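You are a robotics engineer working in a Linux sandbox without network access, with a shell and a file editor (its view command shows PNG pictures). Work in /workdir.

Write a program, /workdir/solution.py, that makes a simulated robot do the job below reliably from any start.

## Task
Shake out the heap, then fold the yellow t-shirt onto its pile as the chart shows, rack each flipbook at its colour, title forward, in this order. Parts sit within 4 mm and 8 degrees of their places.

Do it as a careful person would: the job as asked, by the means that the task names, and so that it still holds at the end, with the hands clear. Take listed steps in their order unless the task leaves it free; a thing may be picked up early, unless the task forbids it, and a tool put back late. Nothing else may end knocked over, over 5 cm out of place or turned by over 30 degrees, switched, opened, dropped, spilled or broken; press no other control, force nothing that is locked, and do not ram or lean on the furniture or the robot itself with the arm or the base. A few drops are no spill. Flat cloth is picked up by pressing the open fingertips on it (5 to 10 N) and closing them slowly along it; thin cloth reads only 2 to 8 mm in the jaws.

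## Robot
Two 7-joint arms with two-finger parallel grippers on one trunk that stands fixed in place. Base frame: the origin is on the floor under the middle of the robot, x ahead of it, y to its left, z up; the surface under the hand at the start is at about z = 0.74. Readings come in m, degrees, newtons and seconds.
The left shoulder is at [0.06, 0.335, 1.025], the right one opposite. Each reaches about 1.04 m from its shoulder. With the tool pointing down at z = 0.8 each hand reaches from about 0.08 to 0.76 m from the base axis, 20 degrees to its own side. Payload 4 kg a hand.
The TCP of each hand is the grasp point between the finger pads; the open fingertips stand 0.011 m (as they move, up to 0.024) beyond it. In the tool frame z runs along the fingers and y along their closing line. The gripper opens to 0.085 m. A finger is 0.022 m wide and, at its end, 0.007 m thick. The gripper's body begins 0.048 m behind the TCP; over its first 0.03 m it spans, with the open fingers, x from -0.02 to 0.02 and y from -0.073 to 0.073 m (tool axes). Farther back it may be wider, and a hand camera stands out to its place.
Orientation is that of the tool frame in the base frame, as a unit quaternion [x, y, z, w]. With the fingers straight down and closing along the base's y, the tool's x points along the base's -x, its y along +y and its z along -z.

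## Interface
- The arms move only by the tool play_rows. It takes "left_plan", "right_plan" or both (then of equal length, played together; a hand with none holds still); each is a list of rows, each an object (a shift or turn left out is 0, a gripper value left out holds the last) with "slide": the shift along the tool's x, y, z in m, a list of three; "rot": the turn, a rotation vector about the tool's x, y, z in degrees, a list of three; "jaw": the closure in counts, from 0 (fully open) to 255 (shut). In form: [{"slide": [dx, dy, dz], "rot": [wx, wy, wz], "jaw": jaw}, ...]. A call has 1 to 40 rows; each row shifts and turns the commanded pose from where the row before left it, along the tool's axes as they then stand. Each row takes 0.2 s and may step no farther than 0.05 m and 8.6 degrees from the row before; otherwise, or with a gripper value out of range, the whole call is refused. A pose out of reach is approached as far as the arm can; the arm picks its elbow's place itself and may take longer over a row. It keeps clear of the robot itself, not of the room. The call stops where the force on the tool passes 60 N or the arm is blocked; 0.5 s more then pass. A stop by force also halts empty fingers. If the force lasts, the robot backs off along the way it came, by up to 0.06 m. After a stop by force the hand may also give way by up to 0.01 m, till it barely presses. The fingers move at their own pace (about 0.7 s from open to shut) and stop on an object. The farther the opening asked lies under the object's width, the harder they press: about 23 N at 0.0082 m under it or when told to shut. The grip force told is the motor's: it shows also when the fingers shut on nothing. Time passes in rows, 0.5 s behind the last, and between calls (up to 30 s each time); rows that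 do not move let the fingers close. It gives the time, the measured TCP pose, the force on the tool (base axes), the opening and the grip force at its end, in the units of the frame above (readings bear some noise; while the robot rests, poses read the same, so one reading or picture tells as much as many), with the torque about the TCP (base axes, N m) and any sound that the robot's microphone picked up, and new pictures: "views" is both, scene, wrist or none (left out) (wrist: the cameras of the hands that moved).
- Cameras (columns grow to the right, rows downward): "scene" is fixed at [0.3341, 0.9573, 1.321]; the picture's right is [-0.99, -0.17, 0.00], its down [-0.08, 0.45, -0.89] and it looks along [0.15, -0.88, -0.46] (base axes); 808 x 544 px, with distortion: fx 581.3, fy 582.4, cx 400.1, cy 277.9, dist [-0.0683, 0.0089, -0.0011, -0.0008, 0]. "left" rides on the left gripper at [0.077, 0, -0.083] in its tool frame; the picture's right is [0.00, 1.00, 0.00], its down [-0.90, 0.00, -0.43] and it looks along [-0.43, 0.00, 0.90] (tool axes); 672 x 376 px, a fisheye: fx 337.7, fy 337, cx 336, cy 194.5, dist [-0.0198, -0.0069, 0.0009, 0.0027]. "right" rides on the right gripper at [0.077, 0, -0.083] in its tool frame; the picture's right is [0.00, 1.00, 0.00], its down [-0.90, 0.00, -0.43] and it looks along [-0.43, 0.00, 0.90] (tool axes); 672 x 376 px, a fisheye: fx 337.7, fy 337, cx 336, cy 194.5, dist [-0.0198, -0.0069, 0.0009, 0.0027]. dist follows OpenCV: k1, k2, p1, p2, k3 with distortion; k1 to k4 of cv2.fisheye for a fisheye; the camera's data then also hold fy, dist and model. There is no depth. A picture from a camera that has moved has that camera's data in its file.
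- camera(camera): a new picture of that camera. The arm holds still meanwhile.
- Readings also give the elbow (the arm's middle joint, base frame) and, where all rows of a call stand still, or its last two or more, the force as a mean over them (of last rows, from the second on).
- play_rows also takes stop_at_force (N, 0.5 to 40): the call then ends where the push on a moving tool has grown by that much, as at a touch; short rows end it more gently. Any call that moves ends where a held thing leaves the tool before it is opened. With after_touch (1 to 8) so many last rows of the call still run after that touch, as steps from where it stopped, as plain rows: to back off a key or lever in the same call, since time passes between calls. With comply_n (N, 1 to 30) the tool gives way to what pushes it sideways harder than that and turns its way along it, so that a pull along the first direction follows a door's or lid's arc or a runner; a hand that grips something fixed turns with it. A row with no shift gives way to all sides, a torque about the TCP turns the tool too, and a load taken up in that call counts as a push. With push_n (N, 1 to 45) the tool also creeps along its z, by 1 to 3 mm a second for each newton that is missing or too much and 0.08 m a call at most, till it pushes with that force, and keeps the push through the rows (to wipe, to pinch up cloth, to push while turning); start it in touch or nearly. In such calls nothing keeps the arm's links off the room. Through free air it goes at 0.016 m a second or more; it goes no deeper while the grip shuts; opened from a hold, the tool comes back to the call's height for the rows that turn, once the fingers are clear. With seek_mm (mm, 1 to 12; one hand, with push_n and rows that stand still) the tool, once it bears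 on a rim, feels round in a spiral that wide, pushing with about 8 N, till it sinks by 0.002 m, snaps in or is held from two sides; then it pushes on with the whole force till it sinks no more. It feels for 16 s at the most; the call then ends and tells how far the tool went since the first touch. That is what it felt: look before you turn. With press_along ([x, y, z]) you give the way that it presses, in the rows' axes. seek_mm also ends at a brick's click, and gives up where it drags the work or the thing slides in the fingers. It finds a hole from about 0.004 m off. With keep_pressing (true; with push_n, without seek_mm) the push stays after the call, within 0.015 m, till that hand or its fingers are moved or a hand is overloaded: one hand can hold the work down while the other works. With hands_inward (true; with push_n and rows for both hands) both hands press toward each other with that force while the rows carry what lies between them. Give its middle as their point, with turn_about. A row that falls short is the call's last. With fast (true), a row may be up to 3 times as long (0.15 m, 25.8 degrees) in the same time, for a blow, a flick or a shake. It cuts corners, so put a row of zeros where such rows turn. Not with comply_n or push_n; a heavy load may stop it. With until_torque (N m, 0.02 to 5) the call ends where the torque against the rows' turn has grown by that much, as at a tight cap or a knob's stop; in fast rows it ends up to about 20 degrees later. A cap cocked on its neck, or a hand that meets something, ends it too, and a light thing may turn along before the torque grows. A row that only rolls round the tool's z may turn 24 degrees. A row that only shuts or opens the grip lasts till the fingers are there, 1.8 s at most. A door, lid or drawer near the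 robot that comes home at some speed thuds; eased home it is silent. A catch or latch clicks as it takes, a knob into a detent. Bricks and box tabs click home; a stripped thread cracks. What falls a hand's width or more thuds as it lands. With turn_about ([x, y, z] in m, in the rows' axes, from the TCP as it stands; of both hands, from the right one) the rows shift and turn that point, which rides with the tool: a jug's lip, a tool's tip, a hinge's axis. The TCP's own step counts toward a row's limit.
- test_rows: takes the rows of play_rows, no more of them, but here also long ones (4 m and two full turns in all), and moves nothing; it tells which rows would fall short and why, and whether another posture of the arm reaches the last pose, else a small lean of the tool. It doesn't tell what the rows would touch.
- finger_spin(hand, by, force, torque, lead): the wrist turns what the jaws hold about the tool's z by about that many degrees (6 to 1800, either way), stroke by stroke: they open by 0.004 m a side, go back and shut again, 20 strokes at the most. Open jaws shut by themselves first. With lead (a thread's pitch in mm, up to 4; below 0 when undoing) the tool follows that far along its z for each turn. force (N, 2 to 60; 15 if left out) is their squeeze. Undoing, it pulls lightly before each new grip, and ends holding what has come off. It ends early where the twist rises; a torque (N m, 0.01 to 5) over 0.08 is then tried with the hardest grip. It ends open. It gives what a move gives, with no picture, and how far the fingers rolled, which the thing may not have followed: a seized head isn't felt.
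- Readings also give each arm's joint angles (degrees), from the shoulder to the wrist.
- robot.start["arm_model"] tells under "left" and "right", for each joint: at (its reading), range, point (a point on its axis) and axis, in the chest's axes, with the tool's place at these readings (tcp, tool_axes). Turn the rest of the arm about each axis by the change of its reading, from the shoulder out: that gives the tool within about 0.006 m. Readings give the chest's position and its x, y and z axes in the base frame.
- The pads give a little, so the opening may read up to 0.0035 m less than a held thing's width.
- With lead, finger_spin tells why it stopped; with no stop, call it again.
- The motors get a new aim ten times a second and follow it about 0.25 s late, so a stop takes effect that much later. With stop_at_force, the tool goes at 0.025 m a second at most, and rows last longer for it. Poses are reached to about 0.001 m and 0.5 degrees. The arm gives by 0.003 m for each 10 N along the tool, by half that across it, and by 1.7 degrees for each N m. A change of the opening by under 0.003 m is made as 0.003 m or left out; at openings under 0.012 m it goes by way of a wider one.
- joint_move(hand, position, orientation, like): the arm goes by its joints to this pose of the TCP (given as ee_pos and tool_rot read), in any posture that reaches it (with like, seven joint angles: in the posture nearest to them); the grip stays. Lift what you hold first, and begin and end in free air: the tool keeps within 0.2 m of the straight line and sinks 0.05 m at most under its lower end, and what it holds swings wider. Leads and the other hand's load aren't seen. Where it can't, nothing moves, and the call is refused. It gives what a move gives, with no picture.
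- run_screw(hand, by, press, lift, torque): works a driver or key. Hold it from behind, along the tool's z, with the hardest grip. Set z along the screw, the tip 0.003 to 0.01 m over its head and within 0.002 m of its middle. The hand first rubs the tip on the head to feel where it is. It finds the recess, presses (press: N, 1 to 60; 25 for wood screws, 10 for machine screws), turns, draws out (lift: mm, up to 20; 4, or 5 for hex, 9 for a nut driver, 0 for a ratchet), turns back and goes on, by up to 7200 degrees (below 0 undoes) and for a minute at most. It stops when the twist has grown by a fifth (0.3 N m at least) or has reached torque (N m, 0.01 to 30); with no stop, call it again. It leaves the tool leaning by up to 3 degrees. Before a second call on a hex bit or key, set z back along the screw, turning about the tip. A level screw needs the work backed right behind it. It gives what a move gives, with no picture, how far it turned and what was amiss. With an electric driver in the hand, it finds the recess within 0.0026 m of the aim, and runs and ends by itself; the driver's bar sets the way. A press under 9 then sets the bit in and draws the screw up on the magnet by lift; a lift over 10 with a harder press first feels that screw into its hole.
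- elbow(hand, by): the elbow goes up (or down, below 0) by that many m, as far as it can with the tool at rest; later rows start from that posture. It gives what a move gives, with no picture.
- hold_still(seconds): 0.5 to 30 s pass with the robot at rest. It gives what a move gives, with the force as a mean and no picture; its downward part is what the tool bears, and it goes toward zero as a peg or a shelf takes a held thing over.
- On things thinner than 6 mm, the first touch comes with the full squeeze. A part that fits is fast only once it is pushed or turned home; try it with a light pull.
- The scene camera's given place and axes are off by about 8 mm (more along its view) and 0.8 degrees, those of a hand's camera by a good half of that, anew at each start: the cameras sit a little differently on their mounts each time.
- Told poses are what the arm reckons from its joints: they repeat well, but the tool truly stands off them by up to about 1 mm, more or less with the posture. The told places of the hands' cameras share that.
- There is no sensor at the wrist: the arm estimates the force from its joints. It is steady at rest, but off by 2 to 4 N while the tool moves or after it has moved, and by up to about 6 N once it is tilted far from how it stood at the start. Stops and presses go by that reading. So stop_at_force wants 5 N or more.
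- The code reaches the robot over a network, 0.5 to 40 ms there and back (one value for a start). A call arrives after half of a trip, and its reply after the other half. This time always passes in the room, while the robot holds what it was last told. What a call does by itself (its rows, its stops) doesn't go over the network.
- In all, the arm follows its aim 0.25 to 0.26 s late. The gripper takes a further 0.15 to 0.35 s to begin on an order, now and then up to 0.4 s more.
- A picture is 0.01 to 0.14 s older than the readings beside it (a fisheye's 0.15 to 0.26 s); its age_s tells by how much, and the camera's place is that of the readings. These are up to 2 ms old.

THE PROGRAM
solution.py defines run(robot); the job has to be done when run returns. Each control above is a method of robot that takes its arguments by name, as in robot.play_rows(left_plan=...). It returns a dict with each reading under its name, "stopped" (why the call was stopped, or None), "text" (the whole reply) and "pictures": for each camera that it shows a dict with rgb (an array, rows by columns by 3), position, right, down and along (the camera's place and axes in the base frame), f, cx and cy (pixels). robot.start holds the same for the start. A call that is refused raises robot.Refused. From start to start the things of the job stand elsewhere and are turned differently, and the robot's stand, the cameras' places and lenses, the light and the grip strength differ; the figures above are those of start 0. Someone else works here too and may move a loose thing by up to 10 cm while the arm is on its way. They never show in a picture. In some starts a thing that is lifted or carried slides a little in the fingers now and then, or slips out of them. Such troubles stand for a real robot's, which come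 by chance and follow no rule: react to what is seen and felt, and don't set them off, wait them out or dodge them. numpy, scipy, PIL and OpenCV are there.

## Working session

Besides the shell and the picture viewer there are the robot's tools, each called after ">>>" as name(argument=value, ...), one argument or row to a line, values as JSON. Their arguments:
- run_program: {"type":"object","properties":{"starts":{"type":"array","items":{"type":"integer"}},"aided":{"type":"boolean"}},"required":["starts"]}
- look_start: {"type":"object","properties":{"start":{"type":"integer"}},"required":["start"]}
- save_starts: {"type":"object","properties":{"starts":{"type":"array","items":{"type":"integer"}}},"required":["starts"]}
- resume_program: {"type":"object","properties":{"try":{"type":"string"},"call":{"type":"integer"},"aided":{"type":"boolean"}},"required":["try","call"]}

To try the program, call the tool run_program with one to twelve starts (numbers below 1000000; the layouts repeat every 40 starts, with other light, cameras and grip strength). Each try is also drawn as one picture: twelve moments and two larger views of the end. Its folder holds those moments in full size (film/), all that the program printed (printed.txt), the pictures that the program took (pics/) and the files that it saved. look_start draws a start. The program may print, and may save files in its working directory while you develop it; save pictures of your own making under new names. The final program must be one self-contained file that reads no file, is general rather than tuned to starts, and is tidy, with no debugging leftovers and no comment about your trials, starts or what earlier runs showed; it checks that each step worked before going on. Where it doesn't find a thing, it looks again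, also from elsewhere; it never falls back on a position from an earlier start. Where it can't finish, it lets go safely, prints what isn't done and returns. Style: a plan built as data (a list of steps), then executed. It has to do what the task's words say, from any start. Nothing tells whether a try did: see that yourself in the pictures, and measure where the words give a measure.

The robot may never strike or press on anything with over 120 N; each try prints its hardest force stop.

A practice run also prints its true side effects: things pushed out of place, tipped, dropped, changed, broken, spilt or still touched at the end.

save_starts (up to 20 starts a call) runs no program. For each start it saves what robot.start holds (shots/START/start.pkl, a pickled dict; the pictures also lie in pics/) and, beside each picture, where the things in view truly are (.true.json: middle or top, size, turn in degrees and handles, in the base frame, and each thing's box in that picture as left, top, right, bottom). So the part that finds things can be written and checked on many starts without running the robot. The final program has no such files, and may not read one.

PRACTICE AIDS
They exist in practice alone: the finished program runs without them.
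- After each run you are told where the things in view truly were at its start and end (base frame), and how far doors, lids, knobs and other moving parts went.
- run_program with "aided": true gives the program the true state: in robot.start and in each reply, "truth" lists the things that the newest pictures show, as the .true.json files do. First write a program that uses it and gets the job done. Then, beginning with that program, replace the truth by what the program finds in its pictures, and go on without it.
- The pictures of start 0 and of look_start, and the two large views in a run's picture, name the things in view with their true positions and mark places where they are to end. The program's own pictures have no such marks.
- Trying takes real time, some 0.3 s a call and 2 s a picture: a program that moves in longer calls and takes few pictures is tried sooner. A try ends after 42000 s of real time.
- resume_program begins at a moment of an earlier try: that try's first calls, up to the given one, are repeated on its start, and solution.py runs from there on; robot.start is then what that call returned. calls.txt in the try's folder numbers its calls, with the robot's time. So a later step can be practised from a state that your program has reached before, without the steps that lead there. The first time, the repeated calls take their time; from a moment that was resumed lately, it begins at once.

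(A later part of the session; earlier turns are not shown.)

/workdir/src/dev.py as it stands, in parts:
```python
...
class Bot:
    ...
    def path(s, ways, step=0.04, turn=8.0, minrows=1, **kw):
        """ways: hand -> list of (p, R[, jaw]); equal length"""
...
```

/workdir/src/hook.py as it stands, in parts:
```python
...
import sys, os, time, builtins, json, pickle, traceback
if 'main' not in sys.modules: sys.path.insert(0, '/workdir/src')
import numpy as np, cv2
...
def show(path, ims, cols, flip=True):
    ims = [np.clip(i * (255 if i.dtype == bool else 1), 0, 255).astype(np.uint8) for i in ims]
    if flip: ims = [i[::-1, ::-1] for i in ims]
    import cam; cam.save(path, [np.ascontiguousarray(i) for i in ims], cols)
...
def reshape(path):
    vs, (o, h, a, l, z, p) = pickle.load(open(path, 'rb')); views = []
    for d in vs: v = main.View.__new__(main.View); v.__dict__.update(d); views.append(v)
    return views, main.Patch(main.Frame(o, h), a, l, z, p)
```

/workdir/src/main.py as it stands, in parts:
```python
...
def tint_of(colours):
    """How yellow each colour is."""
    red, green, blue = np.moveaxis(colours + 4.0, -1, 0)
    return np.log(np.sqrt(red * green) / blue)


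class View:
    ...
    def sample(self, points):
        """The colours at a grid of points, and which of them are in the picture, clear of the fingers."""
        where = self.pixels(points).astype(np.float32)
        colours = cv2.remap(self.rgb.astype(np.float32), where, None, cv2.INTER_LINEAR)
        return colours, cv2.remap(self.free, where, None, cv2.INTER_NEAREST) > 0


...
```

View /workdir/tmp/m.png

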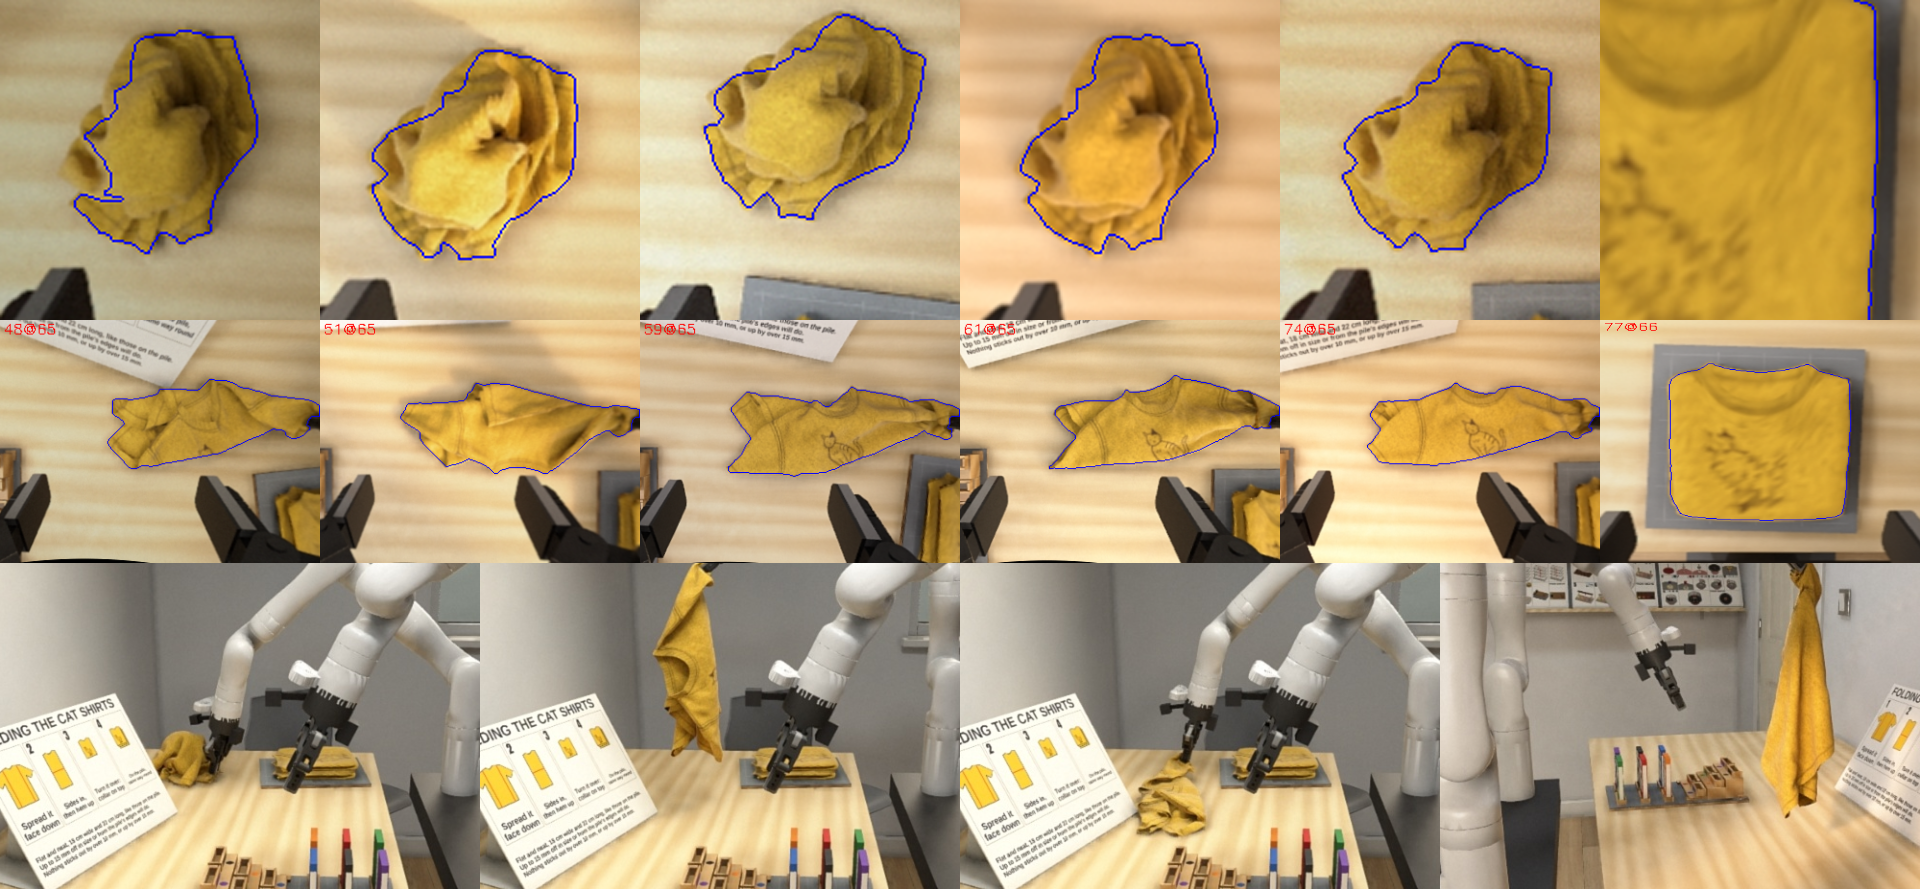

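```bash
cd /workdir; cat > tmp/t30.py <<'E'
import sys,glob; sys.path.insert(0,'/workdir/src')
from hook import *
ims=[]
for s in (48,59):
    views,P=reshape('/workdir/runs/026_start%d/v052.pkl'%s)
    for v in views:
        c,seen=v.sample(P.points); c=c*(0.55+0.45*seen[...,None])
        ims.append(cv2.resize(c[100:260,130:290],(320,320),interpolation=cv2.INTER_CUBIC))
        t=tint_of(cv2.GaussianBlur(v.sample(P.points)[0],(0,0),0.7))
        ims.append(cv2.resize(np.repeat(t[100:260,130:290,None],3,2)*200,(320,320)))
show('/workdir/tmp/m.png',ims,4)
E
python3 tmp/t30.py
```

```text
(no output)
```

View /workdir/tmp/m.png

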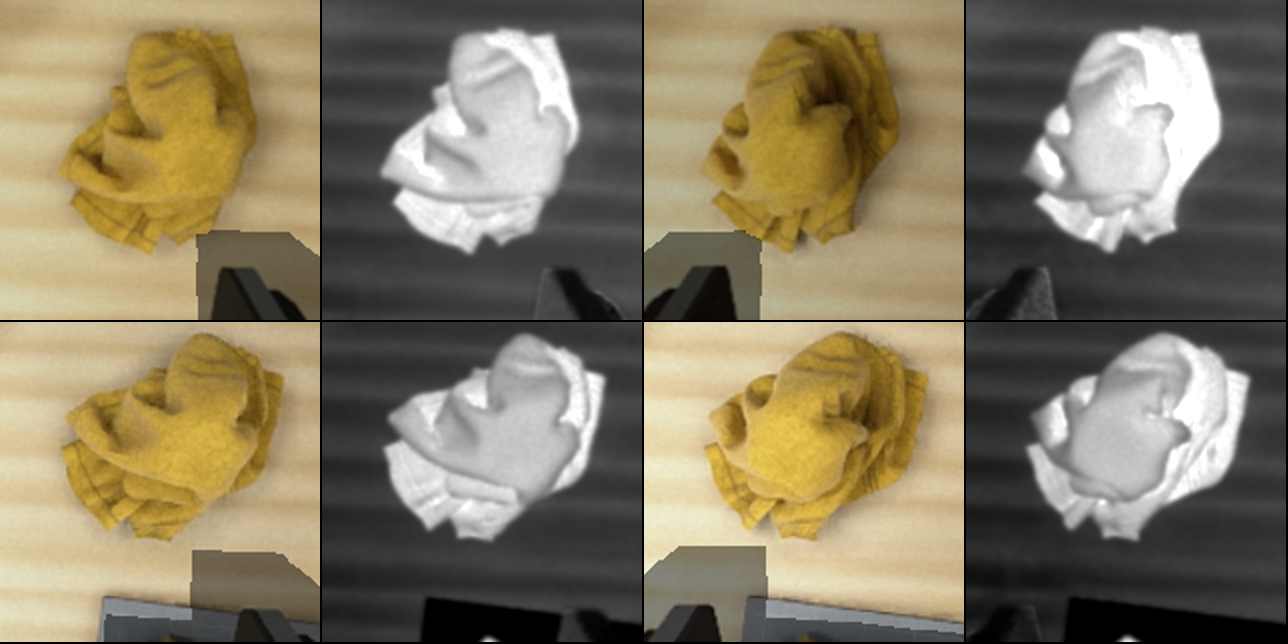

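```bash
cd /workdir && wc -l src/parts/*.py && ls runs | tail -15
```

```text
   51 src/parts/00_head.py
  142 src/parts/10_geometry.py
  104 src/parts/20_view.py
  105 src/parts/30_rig.py
  151 src/parts/40_findrack.py
  103 src/parts/45_findfallen.py
  136 src/parts/50_findshirt.py
  140 src/parts/60_survey.py
  118 src/parts/62_cloth.py
  138 src/parts/64_spread.py
  175 src/parts/66_fold.py
  136 src/parts/70_books.py
  123 src/parts/75_fallen.py
   59 src/parts/90_plan.py
 1681 total
028_start116
028_start61
028_start79
029_start104
029_start105
029_start106
029_start107
029_start108
029_start109
029_start110
029_start111
029_start113
029_start116
029_start61
029_start79
```

```bash
cd /workdir && cat src/parts/00_head.py src/parts/10_geometry.py src/parts/20_view.py src/parts/30_rig.py
```

```text
"""Shake out, fold and stack the t-shirt, then rack the flipbooks by colour."""
import itertools
from collections import Counter, namedtuple
from functools import partial

import cv2
import numpy as np
from scipy import ndimage
from scipy.optimize import least_squares
from scipy.spatial.transform import Rotation

HANDS = ("left", "right")
SIDE = {"left": 1, "right": -1}
OTHER = {"left": "right", "right": "left"}
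UP = np.array([0.0, 0.0, 1.0])
TABLE = 0.74

# The robot. Tool axes: z along the fingers, y along their closing line, camera on the +x side.
SHOULDER = {hand: np.array([0.06, 0.335 * SIDE[hand], 1.025]) for hand in HANDS}
UPPER_ARM, FOREARM, WRIST_TO_TCP = 0.4208, 0.3143, 0.3095
ARM_FOLDED, ARM_SPAN, WRIST_BEND, WRIST_TURN = 0.275, 0.70, 106.0, 165.0
FINGER_TIP = 0.022
CAMERA_PLACE = np.array([0.077, 0.0, -0.083])
CAMERA_AXES = np.array([[0, 1, 0], [-0.9034, 0, -0.4288], [-0.4288, 0, 0.9034]]).T
MOUNT_ERROR = np.repeat([0.003, 0.005], 3)     # the usual shift and turn of a camera from its told place
FINGER_IN_PICTURE = np.array([(35, 380), (75, 295), (130, 280), (185, 228), (238, 228), (240, 310), (205, 380)])
OPEN, SHUT = 0, 255

# The shirt, lying flat and as the chart folds it, and its pile.
SHIRT_LONG, BODY_HALF, COLLAR_HALF, SLEEVE_AT = 0.425, 0.153, 0.05, 0.14
FOLDED_LONG, FOLDED_HALF = 0.224, 0.091
PILE_TOP = TABLE + 0.051
BESIDE_PILE = 0.148     # from the pile's middle to where open fingers clear its board

# The rack, in a frame between the dots of its middle tier: (ahead, left, height) of each colour dot.
BOARD_TOP = TABLE + 0.009
TIER_DEEP, TIER_HIGH = 0.044, 0.02
DOTS = np.array([(TIER_DEEP * (tier - 1), 0.038 * side, BOARD_TOP + 0.009 + TIER_HIGH * tier)
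                 for tier in range(3) for side in (1, -1)])
RACK_HALF, TABLE_EDGE = 0.078, -0.26
DOT_RADIUS, DOT_TO_POCKET, POCKET_DEPTH = 0.0062, 0.0208, 0.016
BOOK_THICK, BOOK_WIDE, BOOK_TALL = BOOK_SIZE = np.array([0.012, 0.056, 0.104])
BOOK_HANGS = BOOK_TALL - 0.012     # from the grip to the foot


class Trouble(Exception):
    """A step did not work out."""


class Missed(Trouble):
    """The fingers came up empty, and the work lies as it did."""
# ---------------------------------------------------------------- geometry

def vec(*values):
    return np.array(values, float)


def unit(v):
    return np.asarray(v, float) / np.linalg.norm(v)


def grid(*steps):
    return np.stack(np.meshgrid(*steps), -1).reshape(-1, len(steps))


def at_height(point, z):
    return vec(point[0], point[1], z)


def turn(axis, degrees):
    i, j = {"x": (1, 2), "y": (2, 0), "z": (0, 1)}[axis]
    matrix, angle = np.eye(3), np.radians(degrees)
    matrix[i, i] = matrix[j, j] = np.cos(angle)
    matrix[j, i], matrix[i, j] = np.sin(angle), -np.sin(angle)
    return matrix


def heading_of(v):
    return float(np.degrees(np.arctan2(v[1], v[0])))


def towards(heading):
    return turn("z", heading)[:, 0]


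def wrap(degrees):
    return (degrees + 180.0) % 360.0 - 180.0


class Frame:
    """An upright frame: `ahead` runs along its heading, `left` across it."""

    def __init__(self, origin, heading=0.0):
        self.origin, self.heading = at_height(origin, 0.0), float(heading)
        self.axes = turn("z", heading)

    def point(self, ahead, left=0.0, z=TABLE):
        return self.origin + np.stack(np.broadcast_arrays(ahead, left, z), -1) @ self.axes.T

    def local(self, points):
        return (np.asarray(points)[..., :2] - self.origin[:2]) @ self.axes[:2, :2]

    def moved(self, ahead, left=0.0, by=0.0):
        return Frame(self.point(ahead, left), self.heading + by)


def facing(heading, lean=0.0, roll=0.0):
    """Fingers down, tilted by `lean` toward `heading` and by `roll` to its left; the camera leads."""
    return turn("z", heading) @ turn("x", roll) @ turn("y", -lean) @ np.diag([1.0, -1.0, -1.0])


def tilted(axes, heading, by):
    """The same tool with its fingers swung further toward `heading`."""
    return turn("z", heading) @ turn("y", -by) @ turn("z", -heading) @ axes


def bearing(hand, point):
    return heading_of(point - SHOULDER[hand])


def stretch(hand, place, axes):
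    """How far the wrist is from the shoulder at this tool pose."""
    return np.linalg.norm(place - WRIST_TO_TCP * axes[:, 2] - SHOULDER[hand])


def tips_at(point, axes, clear=0.0):
    """The tool pose that puts the lowest edge of the fingertips `clear` above a point."""
    return point - FINGER_TIP * axes[:, 2] + (0.011 * abs(axes[2, 0]) + clear) * UP, axes


def lean_for(hand, points, heading, liked=0):
    """The lean toward `heading`, nearest to the liked one, with which the fingertips reach all the points."""
    for lean in sorted(range(-20, 70), key=lambda lean: abs(lean - liked)):
        if all(ARM_FOLDED < stretch(hand, *tips_at(point, facing(heading, lean))) < ARM_SPAN for point in points):
            return lean
    return 70


def sight(hand, place, target, heading=0.0):
    """The tool pose whose camera looks at `target` from `place`, or from as near it as the arm gets."""
    place = np.array(place, float)
    for _ in range(80):
        along = unit(target - place)
        right = unit(np.cross(along, towards(heading)))
        axes = np.array([right, np.cross(along, right), along]).T @ CAMERA_AXES.T
        tcp = place - axes @ CAMERA_PLACE
        span = stretch(hand, tcp, axes)
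        if ARM_FOLDED < span < ARM_SPAN:
            break
        place += 0.01 * towards(bearing(hand, place)) * (1 if span <= ARM_FOLDED else -1)
    return tcp, axes


def elbow_up(hand, place, axes):
    """The joint angles that give a tool pose with the elbow on top."""
    wrist = place - WRIST_TO_TCP * axes[:, 2] - SHOULDER[hand]
    span = np.linalg.norm(wrist)

    def corner(a, b, opposite):
        return np.degrees(np.arccos(np.clip((a * a + b * b - opposite ** 2) / (2 * a * b), -1, 1)))

    swing = heading_of(wrist)
    shoulder = np.degrees(np.arccos(wrist[2] / span)) - corner(UPPER_ARM, span, FOREARM)
    elbow = 180.0 - corner(UPPER_ARM, FOREARM, span)
    wrist_turn = (turn("z", swing) @ turn("y", shoulder + elbow)).T @ axes @ turn("z", 180)
    roll = heading_of(wrist_turn[:, 2])
    roll = roll if abs(roll) < 100 else wrap(roll + 180)
    rest = turn("z", -roll) @ wrist_turn
    pitch, spin = heading_of(rest[[2, 0], 2]), heading_of(rest[1, [1, 0]])
    side = SIDE[hand]
    return [float(angle) for angle in (-side * swing, shoulder, 0, elbow, side * roll, pitch, side * spin)]


def reaches(hand, place, axes):
    if not ARM_FOLDED < stretch(hand, place, axes) < ARM_SPAN:
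        return False
    return np.all(np.abs(elbow_up(hand, place, axes)[5:]) < (WRIST_BEND, WRIST_TURN))


def within_reach(hand, point, axes, give=0.0):
    """The pose with the fingertips at a point, tilted from `axes` no more than the arm needs.

    With `give`, the point may come that much nearer to the shoulder."""
    heading = bearing(hand, point)
    for nearer in np.arange(0.0, give + 0.001, 0.02):
        for by in sorted(range(-40, 86, 2), key=abs):
            pose = tips_at(point - nearer * towards(heading), tilted(axes, heading, by))
            downward = -pose[1][2, 2]
            span = ARM_SPAN + (0.02 if downward < 0.35 else 0.0)
            if downward > 0.05 and ARM_FOLDED < stretch(hand, *pose) < span:
                if abs(elbow_up(hand, *pose)[5]) < WRIST_BEND:
                    return pose
    raise Trouble(f"the {hand} hand cannot reach {np.round(point, 2)}")
# ---------------------------------------------------------------- pictures

def tint_of(colours):
    """How yellow each colour is."""
    red, green, blue = np.moveaxis(colours + 4.0, -1, 0)
    return np.log(np.sqrt(red * green) / blue)


class View:
    """A hand camera's picture. `mount` is that camera's shift and turn from its told place."""

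    def __init__(self, picture, mount):
        self.rgb = np.asarray(picture["rgb"])
        self.mount = mount
        self.told_place = np.array(picture["position"], float)
        self.told_axes = np.array([picture["right"], picture["down"], picture["along"]], float).T
        self.focal = vec(picture["f"], picture["fy"])
        self.middle = vec(picture["cx"], picture["cy"])
        self.lens = np.append(np.asarray(picture["dist"], float)[::-1], 1.0)
        self.free = np.ones(self.rgb.shape[:2], np.uint8)
        mirrored = FINGER_IN_PICTURE * (-1, 1) + (self.rgb.shape[1], 0)
        cv2.fillPoly(self.free, [FINGER_IN_PICTURE, mirrored], 0)
        smooth = cv2.blur(self.rgb, (3, 3))
        self.free[(tint_of(smooth) > 0.7) & (smooth[..., 0] > 110)] = 1

    @property
    def place(self):
        return self.told_place + self.told_axes @ self.mount[:3]

    @property
    def axes(self):
        return self.told_axes @ Rotation.from_rotvec(self.mount[3:]).as_matrix()

    def pixels(self, points):
        seen = (points - self.place) @ self.axes
        radius = np.linalg.norm(seen[..., :2], axis=-1, keepdims=True) + 1e-9
        angle = np.arctan2(radius, seen[..., 2:])
        bent = angle * np.polyval(self.lens, np.minimum(angle, 1.4) ** 2)
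        return self.middle + self.focal * seen[..., :2] * bent / radius

    def rays(self, pixels):
        flat = (np.asarray(pixels, float) - self.middle) / self.focal
        bent = np.linalg.norm(flat, axis=-1, keepdims=True) + 1e-9
        angle = bent
        for _ in range(4):
            angle = bent / np.polyval(self.lens, angle ** 2)
        return np.concatenate([flat / bent * np.sin(angle), np.cos(angle)], -1) @ self.axes.T

    def hide(self, frame, ahead, left, top):
        """Leave out the part of the picture that a box on the table takes up."""
        steps = np.linspace(-1, 1, 5)
        box = frame.point(ahead * steps[:, None, None], left * steps[None, :, None], vec(TABLE, top))
        corners = np.clip(self.pixels(box).reshape(-1, 2), -2000, 2000).astype(np.int32)
        cv2.fillConvexPoly(self.free, cv2.convexHull(corners), 0)

    def sample(self, points):
        """The colours at a grid of points, and which of them are in the picture, clear of the fingers."""
        where = self.pixels(points).astype(np.float32)
        colours = cv2.remap(self.rgb.astype(np.float32), where, None, cv2.INTER_LINEAR)
        return colours, cv2.remap(self.free, where, None, cv2.INTER_NEAREST) > 0


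class Patch:
    """A level grid of points about a frame's origin: rows run ahead, columns to the left."""

    def __init__(self, frame, ahead, left, z, pitch):
        self.frame, self.z, self.pitch = frame, z, pitch
        self.ahead = pitch * np.arange(-round(ahead / pitch), round(ahead / pitch) + 1)
        self.left = pitch * np.arange(-round(left / pitch), round(left / pitch) + 1)
        self.points = frame.point(self.ahead[:, None], self.left[None, :], z)

    def point(self, row, column):
        return self.frame.point(self.ahead[0] + self.pitch * row, self.left[0] + self.pitch * column, self.z)


def calibrate_by_features(views):
    """Fit the views' common mount so that the rays to features which two of them show meet."""
    mount, sift, matcher = views[0].mount, cv2.SIFT_create(contrastThreshold=0.015), cv2.BFMatcher()
    features = [sift.detectAndCompute(cv2.cvtColor(view.rgb, cv2.COLOR_RGB2GRAY), view.free) for view in views]
    pairs = []
    for i, j in itertools.combinations(range(len(views)), 2):
        (spots_i, marks_i), (spots_j, marks_j) = features[i], features[j]
        if min(len(spots_i), len(spots_j)) < 2:
            continue
        good = [a for a, b in matcher.knnMatch(marks_i, marks_j, k=2) if a.distance < 0.75 * b.distance]
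        if good:
            pairs.append((views[i], np.array([spots_i[m.queryIdx].pt for m in good]),
                          views[j], np.array([spots_j[m.trainIdx].pt for m in good])))

    def misses(scaled):
        mount[:] = scaled * MOUNT_ERROR
        found = [scaled]
        for a, pixels_a, b, pixels_b in pairs:
            base = unit(b.place - a.place)
            normal_a, normal_b = np.cross(base, a.rays(pixels_a)), np.cross(base, b.rays(pixels_b))
            spread = np.sqrt(np.sum(normal_a ** 2 + normal_b ** 2, 1))
            found.append(a.focal[0] * np.cross(normal_a, normal_b) @ base / spread)
        return np.concatenate(found)

    scaled = np.zeros(6)
    for tolerance in (3.0, 1.0, 0.5):
        scaled = least_squares(misses, scaled, loss="cauchy", f_scale=tolerance).x
    sound = np.sum(np.abs(misses(scaled)[6:]) < 1.0) >= 40 and np.abs(scaled).max() < 5.0
    mount[:] = scaled * MOUNT_ERROR * sound
# ---------------------------------------------------------------- arms

def jaw_for(opening):
    return int(np.clip(230 - 2640 * opening, OPEN, SHUT))


class Rig:
    """The robot's controls in terms of base-frame poses: a pose is (place, axes)."""

    def __init__(self, robot):
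        self.robot = robot
        self.state = dict(robot.start)
        self.mounts = {hand: np.zeros(6) for hand in HANDS}
        self.aims = {}

    def call(self, control, **arguments):
        try:
            reply = getattr(self.robot, control)(**arguments)
        except self.robot.Refused as refusal:
            raise Trouble(f"{control} was refused: {refusal}") from refusal
        self.state.update(reply)
        return reply

    def pose(self, hand):
        return vec(*self.state[hand + "_ee_pos"]), Rotation.from_quat(self.state[hand + "_tool_rot"]).as_matrix()

    def opening(self, hand):
        return self.state[hand + "_opening"]

    def force(self, hand):
        return vec(*self.state[hand + "_ft_force"])

    def commanded(self, hand):
        """Where rows start from: an arm that presses on something stands short of its aim."""
        if hand in self.aims and np.linalg.norm(self.force(hand)) > 3.5:
            return self.aims[hand]
        return self.pose(hand)

    def follow(self, ways, step=0.045, twist=8.0, slack=0.016, **options):
        """Lead the hands together through their ways, lists of (place, axes) or (place, axes, jaw).

        Returns why a touch stopped them, if `stop_at_force` is given and one did."""
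        here = {hand: self.commanded(hand) for hand in ways}
        plans = {hand: [] for hand in ways}
        for goals in zip(*ways.values()):
            legs = {hand: (goal[0] - here[hand][0], Rotation.from_matrix(here[hand][1].T @ goal[1]).as_rotvec())
                    for hand, goal in zip(ways, goals)}
            count = max(1, *(int(np.ceil(max(np.linalg.norm(shift) / step, np.degrees(np.linalg.norm(spin)) / twist)))
                             for shift, spin in legs.values()))
            for hand, goal in zip(ways, goals):
                shift, spin = legs[hand]
                for k in range(count):
                    axes = here[hand][1] @ Rotation.from_rotvec(spin * k / count).as_matrix()
                    row = {"slide": (axes.T @ shift / count).tolist(), "rot": np.degrees(spin / count).tolist()}
                    plans[hand].append({**row, "jaw": int(goal[2])} if len(goal) > 2 else row)
                here[hand] = goal[:2]
        stopped = None
        for first in range(0, len(next(iter(plans.values()))), 40):
            rows = {hand + "_plan": plan[first:first + 40] for hand, plan in plans.items()}
            stopped = self.call("play_rows", **rows, **options).get("stopped")
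            if stopped:
                break
        missed = [hand for hand in ways if np.linalg.norm(self.pose(hand)[0] - here[hand][0]) > slack]
        if not (stopped or missed):
            self.aims.update(here)
            return None
        for hand in ways:
            self.aims.pop(hand, None)
        if stopped and "stop_at_force" in options and "left the tool" not in stopped:
            return stopped
        raise Trouble(stopped or f"the {missed[0]} hand fell short of its place")

    def move(self, goals, **options):
        return self.follow({hand: [goal] for hand, goal in goals.items()}, **options)

    def dash(self, ways):
        self.follow(ways, step=0.14, twist=20.0, slack=0.025, fast=True)

    def shifted(self, hand, shift):
        place, axes = self.pose(hand)
        return place + shift, axes

    def tips(self, hand):
        place, axes = self.pose(hand)
        return place + FINGER_TIP * axes[:, 2]

    def travel(self, hand, place, axes):
        """Go through free air by the joints, which also sets the elbow back on top."""
        self.aims.pop(hand, None)
        try:
            self.call("joint_move", hand=hand, position=place.tolist(), like=elbow_up(hand, place, axes),
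                      orientation=Rotation.from_matrix(axes).as_quat().tolist())
        except Trouble:
            self.move({hand: (place, axes)})
        if np.linalg.norm(self.pose(hand)[0] - place) > 0.012:
            raise Trouble(f"the {hand} hand did not get to its place")

    def jaws(self, closures):
        self.call("play_rows", **{hand + "_plan": [{"jaw": int(jaw)}] for hand, jaw in closures.items()})

    def look(self, hand):
        return View(self.call("camera", camera=hand)["pictures"][hand], self.mounts[hand])

    def settle(self):
        self.call("hold_still", seconds=0.5)
```

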